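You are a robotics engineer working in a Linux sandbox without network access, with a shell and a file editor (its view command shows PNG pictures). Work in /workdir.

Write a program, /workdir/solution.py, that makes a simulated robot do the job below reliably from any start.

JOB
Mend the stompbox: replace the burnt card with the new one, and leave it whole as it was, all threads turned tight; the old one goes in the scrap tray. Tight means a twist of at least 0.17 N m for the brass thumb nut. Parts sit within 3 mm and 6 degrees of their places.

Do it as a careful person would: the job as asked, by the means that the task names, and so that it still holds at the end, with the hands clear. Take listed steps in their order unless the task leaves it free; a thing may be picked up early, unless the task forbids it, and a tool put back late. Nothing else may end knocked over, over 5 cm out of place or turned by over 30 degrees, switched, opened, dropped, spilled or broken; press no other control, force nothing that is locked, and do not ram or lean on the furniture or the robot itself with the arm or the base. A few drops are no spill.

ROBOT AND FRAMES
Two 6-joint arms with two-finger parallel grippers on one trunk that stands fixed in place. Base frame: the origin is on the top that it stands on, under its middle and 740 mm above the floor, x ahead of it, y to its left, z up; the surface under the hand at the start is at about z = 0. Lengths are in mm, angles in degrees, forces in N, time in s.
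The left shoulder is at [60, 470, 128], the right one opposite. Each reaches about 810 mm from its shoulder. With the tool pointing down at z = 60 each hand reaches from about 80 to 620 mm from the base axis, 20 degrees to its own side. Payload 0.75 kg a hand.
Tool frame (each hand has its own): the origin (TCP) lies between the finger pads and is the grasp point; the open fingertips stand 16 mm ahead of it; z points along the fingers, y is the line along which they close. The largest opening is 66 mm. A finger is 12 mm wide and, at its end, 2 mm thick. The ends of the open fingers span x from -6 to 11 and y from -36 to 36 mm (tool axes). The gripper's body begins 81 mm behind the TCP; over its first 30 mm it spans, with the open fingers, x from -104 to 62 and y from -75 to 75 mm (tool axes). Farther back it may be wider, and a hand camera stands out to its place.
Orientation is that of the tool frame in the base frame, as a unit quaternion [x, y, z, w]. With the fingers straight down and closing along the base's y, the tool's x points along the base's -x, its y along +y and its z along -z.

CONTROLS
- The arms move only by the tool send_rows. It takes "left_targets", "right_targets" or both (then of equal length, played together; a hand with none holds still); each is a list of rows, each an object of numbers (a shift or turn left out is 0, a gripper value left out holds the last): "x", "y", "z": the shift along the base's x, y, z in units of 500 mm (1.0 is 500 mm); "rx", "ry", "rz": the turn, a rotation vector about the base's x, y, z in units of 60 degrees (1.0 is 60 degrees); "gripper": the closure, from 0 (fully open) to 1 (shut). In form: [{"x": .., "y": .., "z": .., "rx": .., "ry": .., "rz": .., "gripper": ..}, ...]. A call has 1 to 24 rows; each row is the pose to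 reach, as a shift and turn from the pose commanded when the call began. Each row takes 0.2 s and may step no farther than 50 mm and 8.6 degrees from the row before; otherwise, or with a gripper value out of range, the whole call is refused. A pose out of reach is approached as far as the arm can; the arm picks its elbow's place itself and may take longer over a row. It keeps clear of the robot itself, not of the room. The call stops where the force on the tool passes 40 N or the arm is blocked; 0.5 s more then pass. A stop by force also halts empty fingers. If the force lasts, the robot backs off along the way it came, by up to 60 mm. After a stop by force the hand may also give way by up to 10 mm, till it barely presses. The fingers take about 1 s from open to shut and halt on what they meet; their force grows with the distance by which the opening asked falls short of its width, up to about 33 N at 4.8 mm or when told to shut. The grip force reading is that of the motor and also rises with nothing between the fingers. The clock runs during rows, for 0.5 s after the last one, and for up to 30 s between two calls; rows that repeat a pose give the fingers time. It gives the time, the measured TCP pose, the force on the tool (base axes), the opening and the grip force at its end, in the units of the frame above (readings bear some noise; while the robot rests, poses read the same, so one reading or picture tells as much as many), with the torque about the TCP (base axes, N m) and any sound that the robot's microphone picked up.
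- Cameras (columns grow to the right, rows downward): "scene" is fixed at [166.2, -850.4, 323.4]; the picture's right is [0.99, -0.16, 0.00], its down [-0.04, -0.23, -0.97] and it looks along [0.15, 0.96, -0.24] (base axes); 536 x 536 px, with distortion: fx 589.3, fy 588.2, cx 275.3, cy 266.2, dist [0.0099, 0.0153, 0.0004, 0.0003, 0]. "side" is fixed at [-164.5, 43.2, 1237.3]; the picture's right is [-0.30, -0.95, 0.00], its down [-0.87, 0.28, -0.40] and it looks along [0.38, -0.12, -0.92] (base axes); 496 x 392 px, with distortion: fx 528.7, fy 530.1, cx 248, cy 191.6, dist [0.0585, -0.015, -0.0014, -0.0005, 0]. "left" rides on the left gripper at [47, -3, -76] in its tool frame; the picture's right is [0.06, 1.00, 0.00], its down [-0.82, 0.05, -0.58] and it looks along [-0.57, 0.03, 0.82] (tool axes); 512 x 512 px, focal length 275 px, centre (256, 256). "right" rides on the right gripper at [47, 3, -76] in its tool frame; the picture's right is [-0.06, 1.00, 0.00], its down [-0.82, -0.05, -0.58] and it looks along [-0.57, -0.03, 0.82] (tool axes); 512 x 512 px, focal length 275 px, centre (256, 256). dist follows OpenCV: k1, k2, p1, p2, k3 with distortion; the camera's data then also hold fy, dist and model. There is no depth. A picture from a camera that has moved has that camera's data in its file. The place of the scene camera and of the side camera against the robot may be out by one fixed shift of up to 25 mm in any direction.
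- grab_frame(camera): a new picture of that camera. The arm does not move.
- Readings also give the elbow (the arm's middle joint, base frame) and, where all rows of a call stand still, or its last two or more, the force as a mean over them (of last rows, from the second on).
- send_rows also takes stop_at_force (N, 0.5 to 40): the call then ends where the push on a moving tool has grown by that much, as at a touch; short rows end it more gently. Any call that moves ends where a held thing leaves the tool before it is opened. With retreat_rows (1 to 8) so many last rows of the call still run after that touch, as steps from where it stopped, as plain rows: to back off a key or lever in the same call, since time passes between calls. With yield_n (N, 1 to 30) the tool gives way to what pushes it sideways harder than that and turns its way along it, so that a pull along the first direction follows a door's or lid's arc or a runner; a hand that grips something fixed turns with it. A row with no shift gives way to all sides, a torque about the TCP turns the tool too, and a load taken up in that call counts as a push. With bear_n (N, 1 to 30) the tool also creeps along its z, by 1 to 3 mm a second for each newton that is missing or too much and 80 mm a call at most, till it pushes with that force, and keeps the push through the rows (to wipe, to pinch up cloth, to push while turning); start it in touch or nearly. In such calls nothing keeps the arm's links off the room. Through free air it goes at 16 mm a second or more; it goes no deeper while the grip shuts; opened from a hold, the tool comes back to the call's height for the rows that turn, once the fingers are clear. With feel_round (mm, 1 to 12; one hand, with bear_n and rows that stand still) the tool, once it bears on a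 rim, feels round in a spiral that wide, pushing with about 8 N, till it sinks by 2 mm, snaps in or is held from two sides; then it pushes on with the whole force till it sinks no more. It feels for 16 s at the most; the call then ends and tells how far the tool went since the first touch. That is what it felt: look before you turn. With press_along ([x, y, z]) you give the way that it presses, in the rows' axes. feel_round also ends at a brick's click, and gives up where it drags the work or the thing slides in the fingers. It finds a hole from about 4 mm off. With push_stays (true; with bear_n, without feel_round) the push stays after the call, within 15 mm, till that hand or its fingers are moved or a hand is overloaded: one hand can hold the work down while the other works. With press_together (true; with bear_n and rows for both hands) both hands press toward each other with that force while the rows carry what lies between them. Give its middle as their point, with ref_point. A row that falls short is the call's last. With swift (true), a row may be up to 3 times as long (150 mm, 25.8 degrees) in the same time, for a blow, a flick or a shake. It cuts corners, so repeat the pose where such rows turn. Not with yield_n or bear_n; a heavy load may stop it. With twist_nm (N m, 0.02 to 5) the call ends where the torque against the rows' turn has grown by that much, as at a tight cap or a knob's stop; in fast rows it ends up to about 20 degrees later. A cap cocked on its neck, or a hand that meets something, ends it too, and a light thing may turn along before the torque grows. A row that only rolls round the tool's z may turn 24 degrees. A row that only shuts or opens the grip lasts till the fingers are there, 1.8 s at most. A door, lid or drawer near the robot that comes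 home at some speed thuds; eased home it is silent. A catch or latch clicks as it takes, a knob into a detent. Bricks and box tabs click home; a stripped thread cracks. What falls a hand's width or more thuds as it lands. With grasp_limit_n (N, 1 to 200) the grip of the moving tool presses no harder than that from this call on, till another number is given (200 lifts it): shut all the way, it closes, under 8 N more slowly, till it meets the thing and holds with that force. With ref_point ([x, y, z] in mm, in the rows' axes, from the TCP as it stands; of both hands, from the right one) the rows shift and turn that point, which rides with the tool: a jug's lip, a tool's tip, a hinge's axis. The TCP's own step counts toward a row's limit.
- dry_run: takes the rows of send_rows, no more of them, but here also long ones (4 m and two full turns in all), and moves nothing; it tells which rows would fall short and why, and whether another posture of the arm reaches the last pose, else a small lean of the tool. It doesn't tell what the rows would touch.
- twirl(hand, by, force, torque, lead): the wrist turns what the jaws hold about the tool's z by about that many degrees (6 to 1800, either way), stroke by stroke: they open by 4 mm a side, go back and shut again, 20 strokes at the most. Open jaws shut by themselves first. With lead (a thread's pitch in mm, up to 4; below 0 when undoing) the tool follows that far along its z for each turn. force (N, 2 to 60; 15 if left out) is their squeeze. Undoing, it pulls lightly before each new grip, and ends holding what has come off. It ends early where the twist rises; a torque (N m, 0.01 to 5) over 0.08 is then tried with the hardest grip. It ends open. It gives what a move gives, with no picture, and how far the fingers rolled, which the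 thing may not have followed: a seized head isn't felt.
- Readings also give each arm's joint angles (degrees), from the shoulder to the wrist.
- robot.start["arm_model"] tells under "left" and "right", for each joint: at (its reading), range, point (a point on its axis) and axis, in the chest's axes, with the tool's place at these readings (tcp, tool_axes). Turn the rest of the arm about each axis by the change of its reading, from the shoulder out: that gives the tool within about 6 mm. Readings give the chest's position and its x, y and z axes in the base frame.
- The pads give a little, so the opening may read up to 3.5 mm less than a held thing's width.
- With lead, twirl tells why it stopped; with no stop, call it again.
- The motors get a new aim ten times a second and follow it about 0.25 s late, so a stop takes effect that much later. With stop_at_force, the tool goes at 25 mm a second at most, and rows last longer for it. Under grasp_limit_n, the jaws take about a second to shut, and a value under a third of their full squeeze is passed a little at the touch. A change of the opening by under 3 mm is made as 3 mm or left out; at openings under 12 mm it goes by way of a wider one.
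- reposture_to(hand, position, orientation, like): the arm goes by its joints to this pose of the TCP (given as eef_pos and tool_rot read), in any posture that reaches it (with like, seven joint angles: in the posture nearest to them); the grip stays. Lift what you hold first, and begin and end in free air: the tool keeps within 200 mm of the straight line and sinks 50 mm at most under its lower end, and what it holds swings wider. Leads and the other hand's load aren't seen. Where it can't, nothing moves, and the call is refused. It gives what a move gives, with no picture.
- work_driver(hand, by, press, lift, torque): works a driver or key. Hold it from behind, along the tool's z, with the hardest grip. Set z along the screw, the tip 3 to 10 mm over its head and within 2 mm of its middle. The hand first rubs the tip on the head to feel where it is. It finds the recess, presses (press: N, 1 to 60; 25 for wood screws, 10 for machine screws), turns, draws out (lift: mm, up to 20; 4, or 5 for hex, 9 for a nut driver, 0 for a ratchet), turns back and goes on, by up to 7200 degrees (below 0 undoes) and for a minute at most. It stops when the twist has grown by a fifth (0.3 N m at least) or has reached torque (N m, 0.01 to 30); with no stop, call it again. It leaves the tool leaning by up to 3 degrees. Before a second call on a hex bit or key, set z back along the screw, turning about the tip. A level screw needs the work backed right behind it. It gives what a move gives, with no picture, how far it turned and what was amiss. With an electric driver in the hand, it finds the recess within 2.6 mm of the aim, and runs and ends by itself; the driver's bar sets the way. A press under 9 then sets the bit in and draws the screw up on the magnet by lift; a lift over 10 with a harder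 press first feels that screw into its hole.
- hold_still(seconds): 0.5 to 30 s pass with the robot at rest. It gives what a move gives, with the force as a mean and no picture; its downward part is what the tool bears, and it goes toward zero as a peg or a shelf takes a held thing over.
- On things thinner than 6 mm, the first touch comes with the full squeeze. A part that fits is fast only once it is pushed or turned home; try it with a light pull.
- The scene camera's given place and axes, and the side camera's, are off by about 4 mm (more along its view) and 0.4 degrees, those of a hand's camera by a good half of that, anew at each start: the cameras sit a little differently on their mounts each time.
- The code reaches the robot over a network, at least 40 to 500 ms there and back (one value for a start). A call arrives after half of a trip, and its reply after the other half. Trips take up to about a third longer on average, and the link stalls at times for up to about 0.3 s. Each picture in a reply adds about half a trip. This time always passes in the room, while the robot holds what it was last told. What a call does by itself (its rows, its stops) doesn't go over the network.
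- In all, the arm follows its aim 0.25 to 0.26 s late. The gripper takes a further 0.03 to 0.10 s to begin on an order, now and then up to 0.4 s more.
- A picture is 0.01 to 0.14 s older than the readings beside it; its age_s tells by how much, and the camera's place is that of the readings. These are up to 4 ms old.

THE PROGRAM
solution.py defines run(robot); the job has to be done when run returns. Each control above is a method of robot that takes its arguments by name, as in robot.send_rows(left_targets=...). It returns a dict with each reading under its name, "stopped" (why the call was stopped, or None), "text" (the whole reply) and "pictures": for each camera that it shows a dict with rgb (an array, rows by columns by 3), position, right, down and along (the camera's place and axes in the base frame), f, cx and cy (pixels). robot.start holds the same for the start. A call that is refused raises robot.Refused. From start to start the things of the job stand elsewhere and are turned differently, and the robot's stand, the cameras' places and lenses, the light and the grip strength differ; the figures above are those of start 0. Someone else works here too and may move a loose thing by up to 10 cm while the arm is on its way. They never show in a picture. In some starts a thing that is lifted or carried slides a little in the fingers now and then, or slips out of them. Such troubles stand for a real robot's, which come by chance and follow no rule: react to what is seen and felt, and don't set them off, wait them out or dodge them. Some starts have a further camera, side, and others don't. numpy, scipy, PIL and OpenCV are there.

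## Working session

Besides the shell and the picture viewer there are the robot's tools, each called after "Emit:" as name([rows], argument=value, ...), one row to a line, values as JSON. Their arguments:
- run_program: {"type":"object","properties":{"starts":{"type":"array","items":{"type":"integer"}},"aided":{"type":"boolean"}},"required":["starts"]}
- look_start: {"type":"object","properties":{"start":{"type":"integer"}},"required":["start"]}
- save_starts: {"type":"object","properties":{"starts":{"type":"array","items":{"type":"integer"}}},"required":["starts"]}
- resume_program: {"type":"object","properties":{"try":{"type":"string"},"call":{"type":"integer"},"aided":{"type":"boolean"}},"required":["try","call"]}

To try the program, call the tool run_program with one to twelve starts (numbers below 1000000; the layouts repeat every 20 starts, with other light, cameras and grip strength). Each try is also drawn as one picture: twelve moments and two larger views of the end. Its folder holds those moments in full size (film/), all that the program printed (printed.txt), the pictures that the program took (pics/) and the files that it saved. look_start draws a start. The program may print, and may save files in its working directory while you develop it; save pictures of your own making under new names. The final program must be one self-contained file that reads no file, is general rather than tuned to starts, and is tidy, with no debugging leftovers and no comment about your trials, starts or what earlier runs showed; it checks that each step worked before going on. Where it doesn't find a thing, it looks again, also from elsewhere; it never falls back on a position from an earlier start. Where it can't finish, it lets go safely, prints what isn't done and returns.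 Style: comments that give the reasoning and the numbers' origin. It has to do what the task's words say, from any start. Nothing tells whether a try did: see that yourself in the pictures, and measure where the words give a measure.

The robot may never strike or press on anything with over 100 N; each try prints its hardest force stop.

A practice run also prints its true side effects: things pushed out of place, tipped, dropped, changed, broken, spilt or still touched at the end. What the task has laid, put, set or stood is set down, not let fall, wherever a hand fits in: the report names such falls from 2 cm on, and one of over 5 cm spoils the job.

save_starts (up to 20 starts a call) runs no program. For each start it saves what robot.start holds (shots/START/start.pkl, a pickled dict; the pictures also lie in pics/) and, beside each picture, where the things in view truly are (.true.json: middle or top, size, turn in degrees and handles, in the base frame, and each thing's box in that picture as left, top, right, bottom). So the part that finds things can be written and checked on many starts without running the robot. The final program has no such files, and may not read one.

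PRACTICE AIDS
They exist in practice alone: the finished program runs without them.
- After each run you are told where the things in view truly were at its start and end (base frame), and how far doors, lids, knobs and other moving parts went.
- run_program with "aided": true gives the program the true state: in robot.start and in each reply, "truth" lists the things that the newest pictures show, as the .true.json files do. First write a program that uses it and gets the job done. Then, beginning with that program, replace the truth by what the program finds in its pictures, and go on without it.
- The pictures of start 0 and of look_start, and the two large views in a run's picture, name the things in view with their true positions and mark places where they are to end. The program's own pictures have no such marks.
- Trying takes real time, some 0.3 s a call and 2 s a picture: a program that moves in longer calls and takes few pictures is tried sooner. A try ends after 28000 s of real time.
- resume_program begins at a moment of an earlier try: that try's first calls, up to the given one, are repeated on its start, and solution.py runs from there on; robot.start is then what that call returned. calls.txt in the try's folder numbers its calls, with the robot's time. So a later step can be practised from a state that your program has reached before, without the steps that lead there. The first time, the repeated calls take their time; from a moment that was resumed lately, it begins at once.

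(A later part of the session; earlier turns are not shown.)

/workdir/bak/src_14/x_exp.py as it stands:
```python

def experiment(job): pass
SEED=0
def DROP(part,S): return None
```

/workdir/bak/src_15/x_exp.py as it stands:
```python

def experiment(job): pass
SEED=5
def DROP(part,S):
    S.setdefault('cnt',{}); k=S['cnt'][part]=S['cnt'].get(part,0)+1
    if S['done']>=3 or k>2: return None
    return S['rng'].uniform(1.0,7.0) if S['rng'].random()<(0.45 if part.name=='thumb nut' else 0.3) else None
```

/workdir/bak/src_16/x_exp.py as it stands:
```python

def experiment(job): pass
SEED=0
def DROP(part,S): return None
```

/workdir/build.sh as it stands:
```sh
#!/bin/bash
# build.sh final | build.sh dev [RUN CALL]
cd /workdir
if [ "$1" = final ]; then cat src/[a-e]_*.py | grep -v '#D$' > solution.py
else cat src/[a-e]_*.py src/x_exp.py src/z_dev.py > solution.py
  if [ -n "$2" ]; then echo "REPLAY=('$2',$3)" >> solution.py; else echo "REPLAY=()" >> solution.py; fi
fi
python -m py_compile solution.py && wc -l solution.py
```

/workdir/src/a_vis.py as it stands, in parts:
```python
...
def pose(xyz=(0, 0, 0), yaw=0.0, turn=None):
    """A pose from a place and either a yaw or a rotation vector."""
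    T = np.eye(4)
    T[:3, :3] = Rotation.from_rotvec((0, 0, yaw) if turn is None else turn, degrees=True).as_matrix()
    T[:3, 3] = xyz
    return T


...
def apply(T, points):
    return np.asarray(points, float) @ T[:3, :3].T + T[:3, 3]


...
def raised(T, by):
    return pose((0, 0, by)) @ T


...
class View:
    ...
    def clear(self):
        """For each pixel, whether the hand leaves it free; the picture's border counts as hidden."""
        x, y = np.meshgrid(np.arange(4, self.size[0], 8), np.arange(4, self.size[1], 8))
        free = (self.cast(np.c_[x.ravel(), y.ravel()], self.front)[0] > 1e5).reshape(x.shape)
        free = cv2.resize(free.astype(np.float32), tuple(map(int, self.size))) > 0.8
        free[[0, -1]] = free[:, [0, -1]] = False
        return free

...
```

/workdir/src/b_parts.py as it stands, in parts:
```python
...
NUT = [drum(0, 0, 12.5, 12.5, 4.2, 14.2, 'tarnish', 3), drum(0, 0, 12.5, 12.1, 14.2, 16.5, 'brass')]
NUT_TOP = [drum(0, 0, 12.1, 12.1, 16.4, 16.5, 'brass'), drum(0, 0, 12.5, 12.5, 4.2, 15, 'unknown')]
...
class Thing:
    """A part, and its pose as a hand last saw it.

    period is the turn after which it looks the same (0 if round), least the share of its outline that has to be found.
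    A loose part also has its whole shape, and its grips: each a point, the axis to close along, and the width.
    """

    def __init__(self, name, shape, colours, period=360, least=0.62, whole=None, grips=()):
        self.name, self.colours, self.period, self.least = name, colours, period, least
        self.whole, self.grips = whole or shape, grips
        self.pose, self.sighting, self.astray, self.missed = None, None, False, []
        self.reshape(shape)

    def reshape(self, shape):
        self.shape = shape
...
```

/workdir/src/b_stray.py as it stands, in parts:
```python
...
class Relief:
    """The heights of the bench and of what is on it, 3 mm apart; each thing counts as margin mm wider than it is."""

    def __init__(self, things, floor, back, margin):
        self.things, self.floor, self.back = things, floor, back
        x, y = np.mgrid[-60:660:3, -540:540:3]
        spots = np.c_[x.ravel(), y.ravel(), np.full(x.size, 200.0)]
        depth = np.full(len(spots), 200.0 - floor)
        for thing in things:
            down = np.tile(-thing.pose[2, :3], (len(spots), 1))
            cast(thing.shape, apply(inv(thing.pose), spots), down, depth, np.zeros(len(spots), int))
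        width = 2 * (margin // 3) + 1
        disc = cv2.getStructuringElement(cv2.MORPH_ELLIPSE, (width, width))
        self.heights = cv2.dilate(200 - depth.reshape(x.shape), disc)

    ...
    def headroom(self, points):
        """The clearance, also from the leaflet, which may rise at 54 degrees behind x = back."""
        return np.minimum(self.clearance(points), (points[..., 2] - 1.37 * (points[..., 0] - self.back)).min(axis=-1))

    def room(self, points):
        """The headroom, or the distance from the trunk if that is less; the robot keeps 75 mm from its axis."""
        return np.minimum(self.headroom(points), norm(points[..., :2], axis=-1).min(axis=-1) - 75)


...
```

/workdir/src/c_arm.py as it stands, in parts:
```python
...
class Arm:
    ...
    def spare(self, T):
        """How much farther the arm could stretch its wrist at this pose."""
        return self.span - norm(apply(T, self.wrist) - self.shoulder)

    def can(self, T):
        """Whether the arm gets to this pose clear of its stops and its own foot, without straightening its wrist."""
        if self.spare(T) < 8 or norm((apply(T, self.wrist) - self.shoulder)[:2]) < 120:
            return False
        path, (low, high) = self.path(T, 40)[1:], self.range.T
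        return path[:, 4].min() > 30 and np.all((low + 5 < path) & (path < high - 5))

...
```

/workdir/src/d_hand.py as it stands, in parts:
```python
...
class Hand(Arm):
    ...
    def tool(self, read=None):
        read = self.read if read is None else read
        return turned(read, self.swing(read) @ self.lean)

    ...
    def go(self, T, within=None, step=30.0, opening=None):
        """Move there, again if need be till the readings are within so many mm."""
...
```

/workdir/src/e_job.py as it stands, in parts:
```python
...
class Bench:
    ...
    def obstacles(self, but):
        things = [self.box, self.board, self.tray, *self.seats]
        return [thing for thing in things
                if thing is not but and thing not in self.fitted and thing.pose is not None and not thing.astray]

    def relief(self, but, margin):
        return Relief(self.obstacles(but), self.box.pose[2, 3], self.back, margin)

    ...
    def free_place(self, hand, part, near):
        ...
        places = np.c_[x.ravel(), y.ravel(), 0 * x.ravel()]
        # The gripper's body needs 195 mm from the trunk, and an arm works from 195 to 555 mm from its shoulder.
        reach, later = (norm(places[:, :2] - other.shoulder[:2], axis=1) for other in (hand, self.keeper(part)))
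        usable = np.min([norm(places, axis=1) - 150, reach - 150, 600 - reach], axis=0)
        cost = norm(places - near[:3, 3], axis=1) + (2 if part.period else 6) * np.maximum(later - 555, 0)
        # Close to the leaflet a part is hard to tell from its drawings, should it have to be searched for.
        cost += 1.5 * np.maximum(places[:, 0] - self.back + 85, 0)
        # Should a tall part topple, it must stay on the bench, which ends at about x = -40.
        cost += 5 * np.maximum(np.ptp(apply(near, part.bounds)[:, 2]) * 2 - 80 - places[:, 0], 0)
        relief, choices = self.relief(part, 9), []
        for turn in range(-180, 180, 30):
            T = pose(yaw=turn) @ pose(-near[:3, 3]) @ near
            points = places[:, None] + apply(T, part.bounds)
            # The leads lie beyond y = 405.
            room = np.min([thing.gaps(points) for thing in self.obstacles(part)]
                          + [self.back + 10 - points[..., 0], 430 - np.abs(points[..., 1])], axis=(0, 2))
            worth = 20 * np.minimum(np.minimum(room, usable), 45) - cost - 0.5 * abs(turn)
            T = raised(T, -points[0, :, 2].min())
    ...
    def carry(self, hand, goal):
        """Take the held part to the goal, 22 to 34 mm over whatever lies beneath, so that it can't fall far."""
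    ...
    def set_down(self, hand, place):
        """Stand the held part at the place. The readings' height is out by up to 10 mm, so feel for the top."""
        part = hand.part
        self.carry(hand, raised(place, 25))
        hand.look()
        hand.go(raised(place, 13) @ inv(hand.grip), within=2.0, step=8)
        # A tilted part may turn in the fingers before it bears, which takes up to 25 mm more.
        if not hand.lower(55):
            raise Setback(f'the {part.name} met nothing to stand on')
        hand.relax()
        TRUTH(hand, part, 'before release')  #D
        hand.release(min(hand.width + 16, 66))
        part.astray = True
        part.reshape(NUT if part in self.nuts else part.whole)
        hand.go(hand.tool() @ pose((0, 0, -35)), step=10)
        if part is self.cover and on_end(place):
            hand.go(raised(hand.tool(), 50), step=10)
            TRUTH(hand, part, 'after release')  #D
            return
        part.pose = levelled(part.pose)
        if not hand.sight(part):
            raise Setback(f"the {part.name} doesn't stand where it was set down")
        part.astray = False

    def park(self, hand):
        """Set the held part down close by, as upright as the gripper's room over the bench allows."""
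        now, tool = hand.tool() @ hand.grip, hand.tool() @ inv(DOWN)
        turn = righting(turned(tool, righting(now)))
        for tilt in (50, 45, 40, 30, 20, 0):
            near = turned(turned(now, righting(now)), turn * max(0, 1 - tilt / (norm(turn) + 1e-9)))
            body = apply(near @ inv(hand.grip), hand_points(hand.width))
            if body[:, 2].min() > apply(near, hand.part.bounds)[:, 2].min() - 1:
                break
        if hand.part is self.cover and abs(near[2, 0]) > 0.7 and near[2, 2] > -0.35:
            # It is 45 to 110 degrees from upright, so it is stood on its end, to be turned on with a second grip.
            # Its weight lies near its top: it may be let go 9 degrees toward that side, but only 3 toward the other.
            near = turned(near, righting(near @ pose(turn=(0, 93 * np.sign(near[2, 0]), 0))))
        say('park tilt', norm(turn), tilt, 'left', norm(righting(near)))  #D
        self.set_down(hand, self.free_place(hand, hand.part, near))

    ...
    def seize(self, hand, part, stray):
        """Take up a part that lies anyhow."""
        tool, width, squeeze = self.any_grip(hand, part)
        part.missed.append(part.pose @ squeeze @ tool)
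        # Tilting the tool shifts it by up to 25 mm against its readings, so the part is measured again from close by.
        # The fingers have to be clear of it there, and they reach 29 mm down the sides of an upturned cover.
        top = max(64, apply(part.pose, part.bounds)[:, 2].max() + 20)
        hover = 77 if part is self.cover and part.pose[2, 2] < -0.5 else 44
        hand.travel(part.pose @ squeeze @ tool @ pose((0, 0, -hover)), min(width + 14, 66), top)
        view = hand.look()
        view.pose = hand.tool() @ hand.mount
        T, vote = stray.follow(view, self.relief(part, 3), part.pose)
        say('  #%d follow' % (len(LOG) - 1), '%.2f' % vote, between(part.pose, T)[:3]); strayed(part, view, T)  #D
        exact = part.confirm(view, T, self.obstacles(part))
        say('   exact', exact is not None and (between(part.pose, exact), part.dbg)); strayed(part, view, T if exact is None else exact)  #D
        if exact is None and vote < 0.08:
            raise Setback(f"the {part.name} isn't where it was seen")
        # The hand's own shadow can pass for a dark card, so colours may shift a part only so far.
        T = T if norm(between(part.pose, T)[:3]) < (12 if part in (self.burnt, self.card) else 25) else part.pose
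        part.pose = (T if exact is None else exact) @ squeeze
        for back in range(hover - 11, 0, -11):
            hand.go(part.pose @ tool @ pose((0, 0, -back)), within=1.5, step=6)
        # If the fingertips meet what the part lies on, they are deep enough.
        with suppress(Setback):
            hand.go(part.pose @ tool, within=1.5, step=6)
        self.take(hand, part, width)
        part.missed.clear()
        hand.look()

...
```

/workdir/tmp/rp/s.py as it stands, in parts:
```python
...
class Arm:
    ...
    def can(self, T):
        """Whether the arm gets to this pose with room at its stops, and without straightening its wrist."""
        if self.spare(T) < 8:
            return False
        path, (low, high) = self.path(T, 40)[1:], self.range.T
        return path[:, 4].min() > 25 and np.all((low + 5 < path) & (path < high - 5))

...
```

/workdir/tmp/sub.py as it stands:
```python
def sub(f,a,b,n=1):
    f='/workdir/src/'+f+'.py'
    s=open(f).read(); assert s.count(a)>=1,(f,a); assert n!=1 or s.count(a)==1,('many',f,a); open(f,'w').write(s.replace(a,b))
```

```bash
cd /workdir && PYTHONPATH=tmp python - <<'EOF'
from sub import sub
sub('c_arm','''        """Whether the arm gets to this pose clear of its stops and its own foot, without straightening its wrist."""
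        if self.spare(T) < 8 or norm((apply(T, self.wrist) - self.shoulder)[:2]) < 120:
''','''        """Whether the arm gets to this pose with room at its stops, and without straightening its wrist."""
        if self.spare(T) < 8:
''')
sub('b_stray','''    def __init__(self, things, floor, back, margin):
        self.things, self.floor, self.back = things, floor, back
''','''    def __init__(self, things, floor, back, shoulders, margin):
        self.things, self.floor, self.back = things, floor, back
        # The robot keeps a hand 75 mm from the axis of its trunk, and up to 90 from that of an arm's foot.
        self.posts = [((0, 0), 75)] + [(shoulder[:2], 90) for shoulder in shoulders]
''')
sub('b_stray','''        """The headroom, or the distance from the trunk if that is less; the robot keeps 75 mm from its axis."""
        return np.minimum(self.headroom(points), norm(points[..., :2], axis=-1).min(axis=-1) - 75)
''','''        """The headroom, or the distance from the robot itself if that is less."""
        gaps = [norm(points[..., :2] - axis, axis=-1).min(axis=-1) - radius for axis, radius in self.posts]
        return np.min([self.headroom(points), *gaps], axis=0)
''')
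sub('e_job',"        return Relief(self.obstacles(but), self.box.pose[2, 3], self.back, margin)",
"        shoulders = [hand.shoulder for hand in self.hands]\n        return Relief(self.obstacles(but), self.box.pose[2, 3], self.back, shoulders, margin)")
sub('e_job','''        cost += 5 * np.maximum(np.ptp(apply(near, part.bounds)[:, 2]) * 2 - 80 - places[:, 0], 0)
''','''        cost += 5 * np.maximum(2 * np.ptp(apply(near, part.bounds)[:, 2]) - 80 - places[:, 0], 0)
        # A place that couldn't be reached just now is shunned.
        cost += sum(200 * (norm(places[:, :2] - T[:2, 3], axis=1) < 60) for T in part.missed)
''')
sub('e_job','''        part = hand.part
        self.carry(hand, raised(place, 25))
''','''        part = hand.part
        part.missed.append(place)
        self.carry(hand, raised(place, 25))
''')
sub('e_job','''        part.astray = True
        part.reshape(NUT if part in self.nuts else part.whole)
        hand.go(hand.tool() @ pose((0, 0, -35)), step=10)
''','''        part.astray, part.missed = True, []
        part.reshape(NUT if part in self.nuts else part.whole)
        hand.go(hand.tool() @ pose((0, 0, -35)), step=10)
''')
sub('e_job','''        part.missed.clear()
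''','')
sub('e_job','''        part.astray = False
        part.reshape(NUT_TOP if part in self.nuts else part.whole)
''','''        part.astray, part.missed = False, []
        part.reshape(NUT_TOP if part in self.nuts else part.whole)
''')
sub('e_job',"93 * np.sign","92 * np.sign")
sub('b_parts','''    A loose part also has its whole shape, and its grips: each a point, the axis to close along, and the width.
''','''    A loose part also has its whole shape, and its grips: each a point, the axis to close along, and the width.
    It is astray while its pose is in doubt; missed lists the poses at which taking or placing it has just failed.
''')
EOF
./build.sh dev
```

```text
2065 solution.py
```

Emit:
run_program(starts=[182,64,73,74,75,76,77,78,79,62,68,81], aided=true)

```text
start 182: the program ran to its end; ended at 1239 s after 695 calls; force stops 0; side effects: none; picture: runs/066_start182/film.png
truly, at the start (base frame, mm): stompbox middle [190.0, -7.0, 29.0], turned -94.0 degrees; stompbox cover middle [223.0, -9.0, 28.0], turned -94.0 degrees; new card middle [308.0, 237.0, 22.0], turned -54.0 degrees; brass thumb nut middle [227.0, 47.0, 55.0], turned -94.0 degrees; brass thumb nut middle [219.0, -65.0, 55.0], turned -94.0 degrees; scrap tray top [313.0, -199.0, 4.0], turned -74.0 degrees; scrap tray middle [313.0, -199.0, 13.0], turned -74.0 degrees; spares board middle [298.0, 230.0, 8.0], turned -54.0 degrees; stompbox leaflet middle [591.0, -22.0, 133.0], turned -87.0 degrees; blue synth plug middle [270.0, -456.0, 7.0], turned -90.0 degrees; blue synth lead middle [386.0, -468.0, 2.0]; blue synth plug middle [270.0, -481.0, 7.0], turned -90.0 degrees; green synth plug middle [270.0, -502.0, 7.0], turned -90.0 degrees; green synth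 lead middle [386.0, -514.0, 2.0]; green synth plug middle [270.0, -527.0, 7.0], turned -90.0 degrees; red synth plug middle [270.0, 455.0, 7.0], turned -90.0 degrees
truly, at the end (base frame, mm): stompbox middle [190.0, -7.0, 29.0], turned -94.0 degrees; stompbox cover middle [249.0, -358.0, 19.0], turned 179.0 degrees; new card middle [308.0, 237.0, 22.0], turned -54.0 degrees; brass thumb nut middle [212.0, 133.0, 9.0], turned 148.0 degrees; brass thumb nut middle [182.0, -142.0, 9.0], turned 137.0 degrees; burnt card middle [223.0, -9.0, 22.0], turned -94.0 degrees; scrap tray top [313.0, -199.0, 4.0], turned -74.0 degrees; spares board middle [298.0, 230.0, 8.0], turned -54.0 degrees; red synth plug middle [270.0, 455.0, 7.0], turned -90.0 degrees; blue synth plug middle [270.0, -456.0, 7.0], turned -90.0 degrees; red synth plug middle [270.0, 480.0, 7.0], turned -90.0 degrees; blue synth plug middle [270.0, -481.0, 7.0], turned -90.0 degrees; scrap tray middle [313.0, -199.0, 13.0], turned -74.0 degrees; yellow synth plug middle [270.0, 502.0, 7.0], turned -90.0 degrees; green synth plug middle [270.0, -502.0, 7.0], turned -90.0 degrees; yellow synth plug middle [270.0, 526.0, 7.0], turned -90.0 degrees
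Setback: FLIPPED.
Setback: the cover slipped out of the fingers.
Setback: the cover doesn't stand where it was set down.
Setback: the cover isn't between the fingers.
Setback: the cover met nothing to stand on.
Setback: the cover met nothing to stand on.
Setback: the cover met nothing to stand on.
Setback: the cover met nothing to stand on.
Setback: the cover met nothing to stand on.
Setback: the cover met nothing to stand on.
Not done: take off the cover; put the burnt card in the tray; plug in the new card; put the cover back; tighten the first nut; tighten the second nut; see that the burnt card is still in the tray.

start 64: the program ran to its end; ended at 394 s after 178 calls; force stops 0; side effects: none; picture: runs/066_start64/film.png
truly, at the start (base frame, mm): stompbox middle [163.0, 19.0, 29.0], turned -55.0 degrees; stompbox cover middle [190.0, 37.0, 28.0], turned -55.0 degrees; new card middle [300.0, 208.0, 22.0], turned -97.0 degrees; brass thumb nut middle [158.0, 83.0, 55.0], turned -55.0 degrees; brass thumb nut middle [222.0, -9.0, 55.0], turned -55.0 degrees; scrap tray top [313.0, -190.0, 4.0], turned -86.0 degrees; spares board middle [288.0, 209.0, 8.0], turned -97.0 degrees; scrap tray middle [313.0, -190.0, 13.0], turned -86.0 degrees; stompbox leaflet middle [562.0, -13.0, 133.0], turned -78.0 degrees; red synth plug middle [270.0, 455.0, 7.0], turned -90.0 degrees; red synth lead middle [386.0, 468.0, 2.0]; red synth plug middle [270.0, 480.0, 7.0], turned -90.0 degrees; yellow synth plug middle [270.0, 502.0, 7.0], turned -90.0 degrees; yellow synth lead middle [386.0, 514.0, 2.0]; yellow synth plug middle [270.0, 526.0, 7.0], turned -90.0 degrees; purple synth plug middle [270.0, 548.0, 7.0], turned -90.0 degrees
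truly, at the end (base frame, mm): stompbox middle [162.0, 17.0, 29.0], turned -56.0 degrees; stompbox cover middle [60.0, 217.0, 19.0], turned -123.0 degrees; new card middle [300.0, 208.0, 22.0], turned -97.0 degrees; brass thumb nut middle [130.0, 160.0, 9.0], turned 173.0 degrees; brass thumb nut middle [310.0, 23.0, 9.0], turned 176.0 degrees; burnt card middle [190.0, 36.0, 22.0], turned -56.0 degrees; scrap tray top [313.0, -190.0, 4.0], turned -86.0 degrees; red synth plug middle [270.0, 455.0, 7.0], turned -90.0 degrees; blue synth plug middle [270.0, -456.0, 7.0], turned -90.0 degrees; spares board middle [288.0, 209.0, 8.0], turned -97.0 degrees; red synth plug middle [270.0, 480.0, 7.0], turned -90.0 degrees; blue synth plug middle [270.0, -481.0, 7.0], turned -90.0 degrees; scrap tray middle [313.0, -190.0, 13.0], turned -86.0 degrees; yellow synth plug middle [270.0, 502.0, 7.0], turned -90.0 degrees; green synth plug middle [270.0, -502.0, 7.0], turned -90.0 degrees; yellow synth plug middle [270.0, 526.0, 7.0], turned -90.0 degrees
Not done: take off the cover; put the burnt card in the tray; plug in the new card; put the cover back; tighten the first nut; tighten the second nut; see that the burnt card is still in the tray.

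start 73: the program ran to its end; ended at 513 s after 284 calls; force stops 0; side effects: none; picture: runs/066_start73/film.png
truly, at the start (base frame, mm): stompbox middle [359.0, 25.0, 29.0], turned -61.0 degrees; stompbox cover middle [388.0, 41.0, 28.0], turned -61.0 degrees; new card middle [306.0, 229.0, 22.0], turned -81.0 degrees; brass thumb nut middle [361.0, 90.0, 55.0], turned -61.0 degrees; brass thumb nut middle [415.0, -9.0, 55.0], turned -61.0 degrees; scrap tray top [313.0, -226.0, 4.0], turned -81.0 degrees; scrap tray middle [313.0, -226.0, 13.0], turned -81.0 degrees; spares board middle [294.0, 227.0, 8.0], turned -81.0 degrees; stompbox leaflet middle [590.0, -29.0, 133.0], turned -96.0 degrees; red synth plug middle [270.0, 455.0, 7.0], turned -90.0 degrees; red synth lead middle [386.0, 468.0, 2.0]; blue synth lead middle [386.0, -468.0, 2.0]; red synth plug middle [270.0, 480.0, 7.0], turned -90.0 degrees
truly, at the end (base frame, mm): stompbox middle [359.0, 24.0, 29.0], turned -62.0 degrees; stompbox cover middle [190.0, -69.0, 19.0], turned -135.0 degrees; new card middle [306.0, 229.0, 22.0], turned -81.0 degrees; brass thumb nut middle [422.0, 159.0, 9.0], turned 167.0 degrees; brass thumb nut middle [407.0, -101.0, 9.0], turned -165.0 degrees; burnt card middle [388.0, 40.0, 22.0], turned -62.0 degrees; scrap tray top [314.0, -229.0, 4.0], turned -81.0 degrees; red synth plug middle [270.0, 455.0, 7.0], turned -90.0 degrees; spares board middle [294.0, 227.0, 8.0], turned -81.0 degrees; blue synth plug middle [270.0, -456.0, 7.0], turned -90.0 degrees; scrap tray middle [314.0, -229.0, 13.0], turned -81.0 degrees; red synth plug middle [270.0, 480.0, 7.0], turned -90.0 degrees; blue synth plug middle [270.0, -481.0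, 7.0], turned -90.0 degrees; yellow synth plug middle [270.0, 502.0, 7.0], turned -90.0 degrees; green synth plug middle [270.0, -502.0, 7.0], turned -90.0 degrees; yellow synth plug middle [270.0, 526.0, 7.0], turned -90.0 degrees
Setback: FLIPPED.
Not done: take off the cover; put the burnt card in the tray; plug in the new card; put the cover back; tighten the first nut; tighten the second nut; see that the burnt card is still in the tray.

start 74: the program ran to its end; ended at 789 s after 410 calls; force stops 0; side effects: none; picture: runs/066_start74/film.png
truly, at the start (base frame, mm): stompbox middle [229.0, 8.0, 29.0], turned -158.0 degrees; stompbox cover middle [241.0, -23.0, 28.0], turned -158.0 degrees; new card middle [303.0, 211.0, 22.0], turned -83.0 degrees; brass thumb nut middle [293.0, -2.0, 55.0], turned -158.0 degrees; brass thumb nut middle [189.0, -44.0, 55.0], turned -158.0 degrees; scrap tray top [306.0, -233.0, 4.0], turned -102.0 degrees; scrap tray middle [306.0, -233.0, 13.0], turned -102.0 degrees; spares board middle [291.0, 209.0, 8.0], turned -83.0 degrees; stompbox leaflet middle [575.0, -10.0, 133.0], turned -95.0 degrees; blue synth plug middle [270.0, -456.0, 7.0], turned -90.0 degrees; blue synth lead middle [386.0, -468.0, 2.0]; blue synth plug middle [270.0, -481.0, 7.0], turned -90.0 degrees; green synth plug middle [270.0, -502.0, 7.0], turned -90.0 degrees; green synth lead middle [386.0, -514.0, 2.0]; red synth plug middle [270.0, 455.0, 7.0], turned -90.0 degrees; green synth plug middle [270.0, -527.0, 7.0], turned -90.0 degrees
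truly, at the end (base frame, mm): stompbox middle [229.0, 7.0, 29.0], turned -158.0 degrees; stompbox cover middle [175.0, -219.0, 19.0], turned -99.0 degrees; new card middle [303.0, 211.0, 22.0], turned -83.0 degrees; brass thumb nut middle [369.0, 19.0, 9.0], turned -19.0 degrees; brass thumb nut middle [165.0, 109.0, 9.0], turned 88.0 degrees; burnt card middle [241.0, -24.0, 22.0], turned -158.0 degrees; scrap tray top [306.0, -233.0, 4.0], turned -102.0 degrees; blue synth plug middle [270.0, -456.0, 7.0], turned -90.0 degrees; scrap tray middle [306.0, -233.0, 13.0], turned -102.0 degrees; spares board middle [291.0, 209.0, 8.0], turned -83.0 degrees; red synth plug middle [270.0, 455.0, 7.0], turned -90.0 degrees; blue synth plug middle [270.0, -481.0, 7.0], turned -90.0 degrees; red synth plug middle [270.0, 480.0, 7.0], turned -90.0 degrees; green synth plug middle [270.0, -502.0, 7.0], turned -90.0 degrees; yellow synth plug middle [270.0, 502.0, 7.0], turned -90.0 degrees; green synth plug middle [270.0, -527.0, 7.0], turned -90.0 degrees
Setback: FLIPPED.
Setback: the cover isn't between the fingers.
Setback: the cover met nothing to stand on.
Setback: the cover doesn't stand where it was set down.
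Not done: take off the cover; put the burnt card in the tray; plug in the new card; put the cover back; tighten the first nut; tighten the second nut; see that the burnt card is still in the tray.

start 75: the program ran to its end; ended at 746 s after 372 calls; force stops 0; side effects: none; picture: runs/066_start75/film.png
truly, at the start (base frame, mm): stompbox middle [312.0, 25.0, 29.0], turned -122.0 degrees; stompbox cover middle [340.0, 8.0, 28.0], turned -122.0 degrees; new card middle [296.0, 227.0, 22.0], turned -98.0 degrees; brass thumb nut middle [370.0, 56.0, 55.0], turned -122.0 degrees; brass thumb nut middle [311.0, -40.0, 55.0], turned -122.0 degrees; scrap tray top [295.0, -219.0, 4.0], turned -97.0 degrees; scrap tray middle [295.0, -219.0, 13.0], turned -97.0 degrees; spares board middle [284.0, 229.0, 8.0], turned -98.0 degrees; stompbox leaflet middle [563.0, 24.0, 133.0], turned -92.0 degrees; blue synth plug middle [270.0, -456.0, 7.0], turned -90.0 degrees; red synth plug middle [270.0, 455.0, 7.0], turned -90.0 degrees; blue synth lead middle [386.0, -468.0, 2.0]; blue synth plug middle [270.0, -481.0, 7.0], turned -90.0 degrees; red synth lead middle [386.0, 468.0, 2.0]; red synth plug middle [270.0, 480.0, 7.0], turned -90.0 degrees; green synth plug middle [270.0, -502.0, 7.0], turned -90.0 degrees
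truly, at the end (base frame, mm): stompbox middle [312.0, 25.0, 29.0], turned -123.0 degrees; stompbox cover middle [154.0, 293.0, 19.0], turned -96.0 degrees; new card middle [296.0, 227.0, 22.0], turned -98.0 degrees; brass thumb nut middle [216.0, 114.0, 9.0], turned 112.0 degrees; brass thumb nut middle [232.0, -84.0, 9.0], turned 103.0 degrees; burnt card middle [340.0, 7.0, 22.0], turned -123.0 degrees; scrap tray top [295.0, -219.0, 4.0], turned -97.0 degrees; spares board middle [284.0, 229.0, 8.0], turned -98.0 degrees; blue synth plug middle [270.0, -456.0, 7.0], turned -90.0 degrees; scrap tray middle [295.0, -219.0, 13.0], turned -97.0 degrees; red synth plug middle [270.0, 455.0, 7.0], turned -90.0 degrees; blue synth plug middle [270.0, -481.0, 7.0], turned -90.0 degrees; red synth plug middle [270.0, 480.0, 7.0], turned -90.0 degrees; green synth plug middle [270.0, -502.0, 7.0], turned -90.0 degrees; yellow synth plug middle [270.0, 502.0, 7.0], turned -90.0 degrees; green synth plug middle [270.0, -527.0, 7.0], turned -90.0 degrees
Setback: FLIPPED.
Setback: the cover doesn't stand where it was set down.
Not done: take off the cover; put the burnt card in the tray; plug in the new card; put the cover back; tighten the first nut; tighten the second nut; see that the burnt card is still in the tray.

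start 76: the program ran to its end; ended at 392 s after 190 calls; force stops 0; side effects: none; picture: runs/066_start76/film.png
truly, at the start (base frame, mm): stompbox middle [186.0, 14.0, 29.0], turned -52.0 degrees; stompbox cover middle [211.0, 35.0, 28.0], turned -52.0 degrees; new card middle [294.0, 211.0, 22.0], turned -88.0 degrees; brass thumb nut middle [177.0, 79.0, 55.0], turned -52.0 degrees; brass thumb nut middle [246.0, -9.0, 55.0], turned -52.0 degrees; scrap tray top [307.0, -187.0, 4.0], turned -70.0 degrees; scrap tray middle [307.0, -187.0, 13.0], turned -70.0 degrees; spares board middle [282.0, 210.0, 8.0], turned -88.0 degrees; stompbox leaflet middle [573.0, 17.0, 133.0], turned -78.0 degrees; red synth plug middle [270.0, 455.0, 7.0], turned -90.0 degrees; blue synth plug middle [270.0, -456.0, 7.0], turned -90.0 degrees; blue synth lead middle [386.0, -468.0, 2.0]; red synth lead middle [386.0, 468.0, 2.0]; red synth plug middle [270.0, 480.0, 7.0], turned -90.0 degrees; yellow synth plug middle [270.0, 502.0, 7.0], turned -90.0 degrees
truly, at the end (base frame, mm): stompbox middle [185.0, 14.0, 29.0], turned -52.0 degrees; stompbox cover middle [59.0, 186.0, 19.0], turned -108.0 degrees; new card middle [294.0, 211.0, 22.0], turned -88.0 degrees; brass thumb nut middle [140.0, 148.0, 9.0], turned -180.0 degrees; brass thumb nut middle [330.0, -32.0, 9.0], turned 174.0 degrees; burnt card middle [211.0, 34.0, 22.0], turned -52.0 degrees; scrap tray top [307.0, -187.0, 4.0], turned -70.0 degrees; red synth plug middle [270.0, 455.0, 7.0], turned -90.0 degrees; spares board middle [282.0, 210.0, 8.0], turned -88.0 degrees; blue synth plug middle [270.0, -456.0, 7.0], turned -90.0 degrees; red synth plug middle [270.0, 480.0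, 7.0], turned -90.0 degrees; blue synth plug middle [270.0, -481.0, 7.0], turned -90.0 degrees; scrap tray middle [307.0, -187.0, 13.0], turned -70.0 degrees; yellow synth plug middle [270.0, 502.0, 7.0], turned -90.0 degrees; green synth plug middle [270.0, -502.0, 7.0], turned -90.0 degrees; yellow synth plug middle [270.0, 526.0, 7.0], turned -90.0 degrees
Not done: take off the cover; put the burnt card in the tray; plug in the new card; put the cover back; tighten the first nut; tighten the second nut; see that the burnt card is still in the tray.

start 77: the program ran to its end; ended at 384 s after 177 calls; force stops 0; side effects: none; picture: runs/066_start77/film.png
truly, at the start (base frame, mm): stompbox middle [184.0, 3.0, 29.0], turned -38.0 degrees; stompbox cover middle [204.0, 29.0, 28.0], turned -38.0 degrees; new card middle [297.0, 223.0, 22.0], turned -97.0 degrees; brass thumb nut middle [160.0, 64.0, 55.0], turned -38.0 degrees; brass thumb nut middle [248.0, -6.0, 55.0], turned -38.0 degrees; scrap tray top [294.0, -209.0, 4.0], turned -93.0 degrees; scrap tray middle [294.0, -209.0, 13.0], turned -93.0 degrees; spares board middle [286.0, 224.0, 8.0], turned -97.0 degrees; stompbox leaflet middle [561.0, -31.0, 133.0], turned -105.0 degrees; red synth plug middle [270.0, 455.0, 7.0], turned -90.0 degrees; red synth lead middle [386.0, 468.0, 2.0]; red synth plug middle [270.0, 480.0, 7.0], turned -90.0 degrees; yellow synth plug middle [270.0, 502.0, 7.0], turned -90.0 degrees; yellow synth lead middle [386.0, 514.0, 2.0]; blue synth plug middle [270.0, -456.0, 7.0], turned -90.0 degrees; yellow synth plug middle [270.0, 526.0, 7.0], turned -90.0 degrees
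truly, at the end (base frame, mm): stompbox middle [184.0, 2.0, 29.0], turned -38.0 degrees; stompbox cover middle [321.0, 50.0, 19.0], turned -41.0 degrees; new card middle [297.0, 223.0, 22.0], turned -97.0 degrees; brass thumb nut middle [129.0, 150.0, 9.0], turned -156.0 degrees; brass thumb nut middle [316.0, -63.0, 9.0], turned -161.0 degrees; burnt card middle [204.0, 28.0, 22.0], turned -38.0 degrees; scrap tray top [294.0, -209.0, 4.0], turned -93.0 degrees; spares board middle [286.0, 224.0, 8.0], turned -97.0 degrees; red synth plug middle [270.0, 455.0, 7.0], turned -90.0 degrees; scrap tray middle [294.0, -209.0, 13.0], turned -93.0 degrees; blue synth plug middle [270.0, -456.0, 7.0], turned -90.0 degrees; red synth plug middle [270.0, 480.0, 7.0], turned -90.0 degrees; blue synth plug middle [270.0, -481.0, 7.0], turned -90.0 degrees; yellow synth plug middle [270.0, 502.0, 7.0], turned -90.0 degrees; green synth plug middle [270.0, -502.0, 7.0], turned -90.0 degrees; yellow synth plug middle [270.0, 526.0, 7.0], turned -90.0 degrees
Not done: take off the cover; put the burnt card in the tray; plug in the new card; put the cover back; tighten the first nut; tighten the second nut; see that the burnt card is still in the tray.

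start 78: the program ran to its end; ended at 764 s after 381 calls; force stops 1, the hardest at 55 N; side effects: none; picture: runs/066_start78/film.png
truly, at the start (base frame, mm): stompbox middle [223.0, -3.0, 29.0], turned -142.0 degrees; stompbox cover middle [243.0, -29.0, 28.0], turned -142.0 degrees; new card middle [306.0, 227.0, 22.0], turned -80.0 degrees; brass thumb nut middle [287.0, 5.0, 55.0], turned -142.0 degrees; brass thumb nut middle [199.0, -63.0, 55.0], turned -142.0 degrees; scrap tray top [313.0, -223.0, 4.0], turned -66.0 degrees; spares board middle [294.0, 225.0, 8.0], turned -80.0 degrees; scrap tray middle [313.0, -223.0, 13.0], turned -66.0 degrees; stompbox leaflet middle [566.0, 28.0, 133.0], turned -89.0 degrees; red synth plug middle [270.0, 455.0, 7.0], turned -90.0 degrees; red synth lead middle [386.0, 468.0, 2.0]; red synth plug middle [270.0, 480.0, 7.0], turned -90.0 degrees; blue synth lead middle [386.0, -468.0, 2.0]; yellow synth plug middle [270.0, 502.0, 7.0], turned -90.0 degrees; yellow synth lead middle [386.0, 514.0, 2.0]; yellow synth plug middle [270.0, 526.0, 7.0], turned -90.0 degrees
truly, at the end (base frame, mm): stompbox middle [223.0, -2.0, 29.0], turned -142.0 degrees; stompbox cover middle [181.0, -290.0, 19.0], turned -90.0 degrees; new card middle [306.0, 227.0, 22.0], turned -80.0 degrees; brass thumb nut middle [342.0, 61.0, 9.0], turned 96.0 degrees; brass thumb nut middle [144.0, -124.0, 9.0], turned 86.0 degrees; burnt card middle [243.0, -28.0, 22.0], turned -142.0 degrees; scrap tray top [313.0, -223.0, 4.0], turned -66.0 degrees; red synth plug middle [270.0, 455.0, 7.0], turned -90.0 degrees; spares board middle [294.0, 225.0, 8.0], turned -80.0 degrees; blue synth plug middle [270.0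, -456.0, 7.0], turned -90.0 degrees; scrap tray middle [313.0, -223.0, 13.0], turned -66.0 degrees; red synth plug middle [270.0, 480.0, 7.0], turned -90.0 degrees; blue synth plug middle [270.0, -481.0, 7.0], turned -90.0 degrees; yellow synth plug middle [270.0, 502.0, 7.0], turned -90.0 degrees; green synth plug middle [270.0, -502.0, 7.0], turned -90.0 degrees; yellow synth plug middle [270.0, 526.0, 7.0], turned -90.0 degrees
Setback: FLIPPED.
Setback: the right hand met something on its way.
Setback: the cover doesn't stand where it was set down.
Setback: the cover doesn't stand where it was set down.
Not done: take off the cover; put the burnt card in the tray; plug in the new card; put the cover back; tighten the first nut; tighten the second nut; see that the burnt card is still in the tray.

start 79: the program ran to its end; ended at 422 s after 192 calls; force stops 0; side effects: none; picture: runs/066_start79/film.png
truly, at the start (base frame, mm): stompbox middle [270.0, -26.0, 29.0], turned -105.0 degrees; stompbox cover middle [302.0, -35.0, 28.0], turned -105.0 degrees; new card middle [312.0, 208.0, 22.0], turned -118.0 degrees; brass thumb nut middle [316.0, 19.0, 55.0], turned -105.0 degrees; brass thumb nut middle [287.0, -89.0, 55.0], turned -105.0 degrees; scrap tray top [285.0, -206.0, 4.0], turned -92.0 degrees; scrap tray middle [285.0, -206.0, 13.0], turned -92.0 degrees; spares board middle [302.0, 214.0, 8.0], turned -118.0 degrees; stompbox leaflet middle [565.0, -8.0, 133.0], turned -89.0 degrees; blue synth plug middle [270.0, -456.0, 7.0], turned -90.0 degrees; blue synth lead middle [386.0, -468.0, 2.0]; blue synth plug middle [270.0, -481.0, 7.0], turned -90.0 degrees; green synth plug middle [270.0, -502.0, 7.0], turned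 -90.0 degrees; green synth lead middle [386.0, -514.0, 2.0]; green synth plug middle [270.0, -527.0, 7.0], turned -90.0 degrees; red synth plug middle [270.0, 455.0, 7.0], turned -90.0 degrees
truly, at the end (base frame, mm): stompbox middle [270.0, -26.0, 29.0], turned -104.0 degrees; stompbox cover middle [79.0, -176.0, 19.0], turned -74.0 degrees; new card middle [312.0, 208.0, 22.0], turned -118.0 degrees; brass thumb nut middle [372.0, 90.0, 9.0], turned 133.0 degrees; brass thumb nut middle [162.0, -137.0, 9.0], turned 131.0 degrees; burnt card middle [302.0, -34.0, 22.0], turned -104.0 degrees; scrap tray top [285.0, -206.0, 4.0], turned -92.0 degrees; blue synth plug middle [270.0, -456.0, 7.0], turned -90.0 degrees; red synth plug middle [270.0, 455.0, 7.0], turned -90.0 degrees; scrap tray middle [285.0, -206.0, 13.0], turned -92.0 degrees; spares board middle [302.0, 214.0, 8.0], turned -118.0 degrees; blue synth plug middle [270.0, -481.0, 7.0], turned -90.0 degrees; red synth plug middle [270.0, 480.0, 7.0], turned -90.0 degrees; green synth plug middle [270.0, -502.0, 7.0], turned -90.0 degrees; yellow synth plug middle [270.0, 502.0, 7.0], turned -90.0 degrees; green synth plug middle [270.0, -527.0, 7.0], turned -90.0 degrees
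Not done: take off the cover; put the burnt card in the tray; plug in the new card; put the cover back; tighten the first nut; tighten the second nut; see that the burnt card is still in the tray.

start 62: the program ran to its end; ended at 829 s after 431 calls; force stops 0; side effects: none; picture: runs/066_start62/film.png
truly, at the start (base frame, mm): stompbox middle [190.0, -7.0, 29.0], turned -94.0 degrees; stompbox cover middle [223.0, -9.0, 28.0], turned -94.0 degrees; new card middle [308.0, 237.0, 22.0], turned -54.0 degrees; brass thumb nut middle [227.0, 47.0, 55.0], turned -94.0 degrees; brass thumb nut middle [219.0, -65.0, 55.0], turned -94.0 degrees; scrap tray top [313.0, -199.0, 4.0], turned -74.0 degrees; scrap tray middle [313.0, -199.0, 13.0], turned -74.0 degrees; spares board middle [298.0, 230.0, 8.0], turned -54.0 degrees; stompbox leaflet middle [591.0, -22.0, 133.0], turned -87.0 degrees; red synth plug middle [270.0, 455.0, 7.0], turned -90.0 degrees; blue synth lead middle [386.0, -468.0, 2.0]; red synth lead middle [386.0, 468.0, 2.0]; red synth plug middle [270.0, 480.0, 7.0], turned -90.0 degrees; green synth plug middle [270.0, -502.0, 7.0], turned -90.0 degrees; yellow synth plug middle [270.0, 502.0, 7.0], turned -90.0 degrees; green synth lead middle [386.0, -514.0, 2.0]
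truly, at the end (base frame, mm): stompbox middle [190.0, -7.0, 29.0], turned -94.0 degrees; stompbox cover middle [330.0, 23.0, 19.0], turned 77.0 degrees; new card middle [308.0, 237.0, 22.0], turned -54.0 degrees; brass thumb nut middle [223.0, 123.0, 9.0], turned 144.0 degrees; brass thumb nut middle [182.0, -143.0, 9.0], turned 137.0 degrees; burnt card middle [223.0, -9.0, 22.0], turned -94.0 degrees; scrap tray top [313.0, -199.0, 4.0], turned -74.0 degrees; spares board middle [298.0, 230.0, 8.0], turned -54.0 degrees; red synth plug middle [270.0, 455.0, 7.0], turned -90.0 degrees; blue synth plug middle [270.0, -456.0, 7.0], turned -90.0 degrees; red synth plug middle [270.0, 480.0, 7.0], turned -90.0 degrees; blue synth plug middle [270.0, -481.0, 7.0], turned -90.0 degrees; scrap tray middle [313.0, -199.0, 13.0], turned -74.0 degrees; yellow synth plug middle [270.0, 502.0, 7.0], turned -90.0 degrees; green synth plug middle [270.0, -502.0, 7.0], turned -90.0 degrees; yellow synth plug middle [270.0, 526.0, 7.0], turned -90.0 degrees
Setback: FLIPPED.
Setback: the cover doesn't stand where it was set down.
Setback: the cover doesn't stand where it was set down.
Not done: take off the cover; put the burnt card in the tray; plug in the new card; put the cover back; tighten the first nut; tighten the second nut; see that the burnt card is still in the tray.

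start 68: the program ran to its end; ended at 613 s after 326 calls; force stops 0; side effects: none; picture: runs/066_start68/film.png
truly, at the start (base frame, mm): stompbox middle [344.0, 72.0, 29.0], turned -139.0 degrees; stompbox cover middle [366.0, 47.0, 28.0], turned -139.0 degrees; new card middle [303.0, 274.0, 22.0], turned -109.0 degrees; brass thumb nut middle [408.0, 84.0, 55.0], turned -139.0 degrees; brass thumb nut middle [323.0, 10.0, 55.0], turned -139.0 degrees; scrap tray top [292.0, -156.0, 4.0], turned -80.0 degrees; spares board middle [292.0, 278.0, 8.0], turned -109.0 degrees; scrap tray middle [292.0, -156.0, 13.0], turned -80.0 degrees; stompbox leaflet middle [573.0, 29.0, 133.0], turned -91.0 degrees; red synth plug middle [270.0, 505.0, 7.0], turned -90.0 degrees; red synth lead middle [386.0, 518.0, 2.0]; red synth plug middle [270.0, 530.0, 7.0], turned -90.0 degrees; yellow synth plug middle [270.0, 552.0, 7.0], turned -90.0 degrees; yellow synth lead middle [386.0, 564.0, 2.0]; yellow synth plug middle [270.0, 576.0, 7.0], turned -90.0 degrees
truly, at the end (base frame, mm): stompbox middle [344.0, 72.0, 29.0], turned -139.0 degrees; stompbox cover middle [153.0, 150.0, 19.0], turned -70.0 degrees; new card middle [303.0, 274.0, 22.0], turned -109.0 degrees; brass thumb nut middle [401.0, 212.0, 9.0], turned 87.0 degrees; brass thumb nut middle [252.0, -28.0, 9.0], turned 102.0 degrees; burnt card middle [366.0, 47.0, 22.0], turned -139.0 degrees; scrap tray top [292.0, -156.0, 4.0], turned -80.0 degrees; spares board middle [292.0, 278.0, 8.0], turned -109.0 degrees; blue synth plug middle [270.0, -406.0, 7.0], turned -90.0 degrees; blue synth plug middle [270.0, -431.0, 7.0], turned -90.0 degrees; green synth plug middle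 [270.0, -452.0, 7.0], turned -90.0 degrees; green synth plug middle [270.0, -477.0, 7.0], turned -90.0 degrees; white synth plug middle [270.0, -498.0, 7.0], turned -90.0 degrees; red synth plug middle [270.0, 505.0, 7.0], turned -90.0 degrees; scrap tray middle [292.0, -156.0, 13.0], turned -80.0 degrees; white synth plug middle [270.0, -523.0, 7.0], turned -90.0 degrees
Setback: FLIPPED.
Not done: take off the cover; put the burnt card in the tray; plug in the new card; put the cover back; tighten the first nut; tighten the second nut; see that the burnt card is still in the tray.

start 81: the program ran to its end; ended at 627 s after 345 calls; force stops 0; side effects: none; picture: runs/066_start81/film.png
truly, at the start (base frame, mm): stompbox middle [396.0, 21.0, 29.0], turned -98.0 degrees; stompbox cover middle [428.0, 16.0, 28.0], turned -98.0 degrees; new card middle [353.0, 229.0, 22.0], turned -91.0 degrees; brass thumb nut middle [436.0, 72.0, 55.0], turned -98.0 degrees; brass thumb nut middle [421.0, -39.0, 55.0], turned -98.0 degrees; scrap tray top [348.0, -203.0, 4.0], turned -80.0 degrees; spares board middle [341.0, 229.0, 8.0], turned -91.0 degrees; scrap tray middle [348.0, -203.0, 13.0], turned -80.0 degrees; stompbox leaflet middle [616.0, 0.0, 133.0], turned -80.0 degrees; blue synth plug middle [320.0, -456.0, 7.0], turned -90.0 degrees; red synth plug middle [320.0, 455.0, 7.0], turned -90.0 degrees; blue synth plug middle [320.0, -481.0, 7.0], turned -90.0 degrees; red synth plug middle [320.0, 480.0, 7.0], turned -90.0 degrees; red synth lead middle [436.0, 468.0, 2.0]; blue synth lead middle [436.0, -468.0, 2.0]; green synth plug middle [320.0, -502.0, 7.0], turned -90.0 degrees
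truly, at the end (base frame, mm): stompbox middle [396.0, 20.0, 29.0], turned -97.0 degrees; stompbox cover middle [173.0, 80.0, 19.0], turned -29.0 degrees; new card middle [353.0, 229.0, 22.0], turned -91.0 degrees; brass thumb nut middle [461.0, 145.0, 9.0], turned 138.0 degrees; brass thumb nut middle [265.0, -36.0, 9.0], turned 125.0 degrees; burnt card middle [429.0, 16.0, 22.0], turned -97.0 degrees; scrap tray top [348.0, -203.0, 4.0], turned -80.0 degrees; spares board middle [341.0, 229.0, 8.0], turned -91.0 degrees; red synth plug middle [320.0, 455.0, 7.0], turned -90.0 degrees; blue synth plug middle [320.0, -456.0, 7.0], turned -90.0 degrees; red synth plug middle [320.0, 480.0, 7.0], turned -90.0 degrees; blue synth plug middle [320.0, -481.0, 7.0], turned -90.0 degrees; scrap tray middle [348.0, -203.0, 13.0], turned -80.0 degrees; yellow synth plug middle [320.0, 502.0, 7.0], turned -90.0 degrees; green synth plug middle [320.0, -502.0, 7.0], turned -90.0 degrees; yellow synth plug middle [320.0, 526.0, 7.0], turned -90.0 degrees
Setback: FLIPPED.
Not done: take off the cover; put the burnt card in the tray; plug in the new card; put the cover back; tighten the first nut; tighten the second nut; see that the burnt card is still in the tray.
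```

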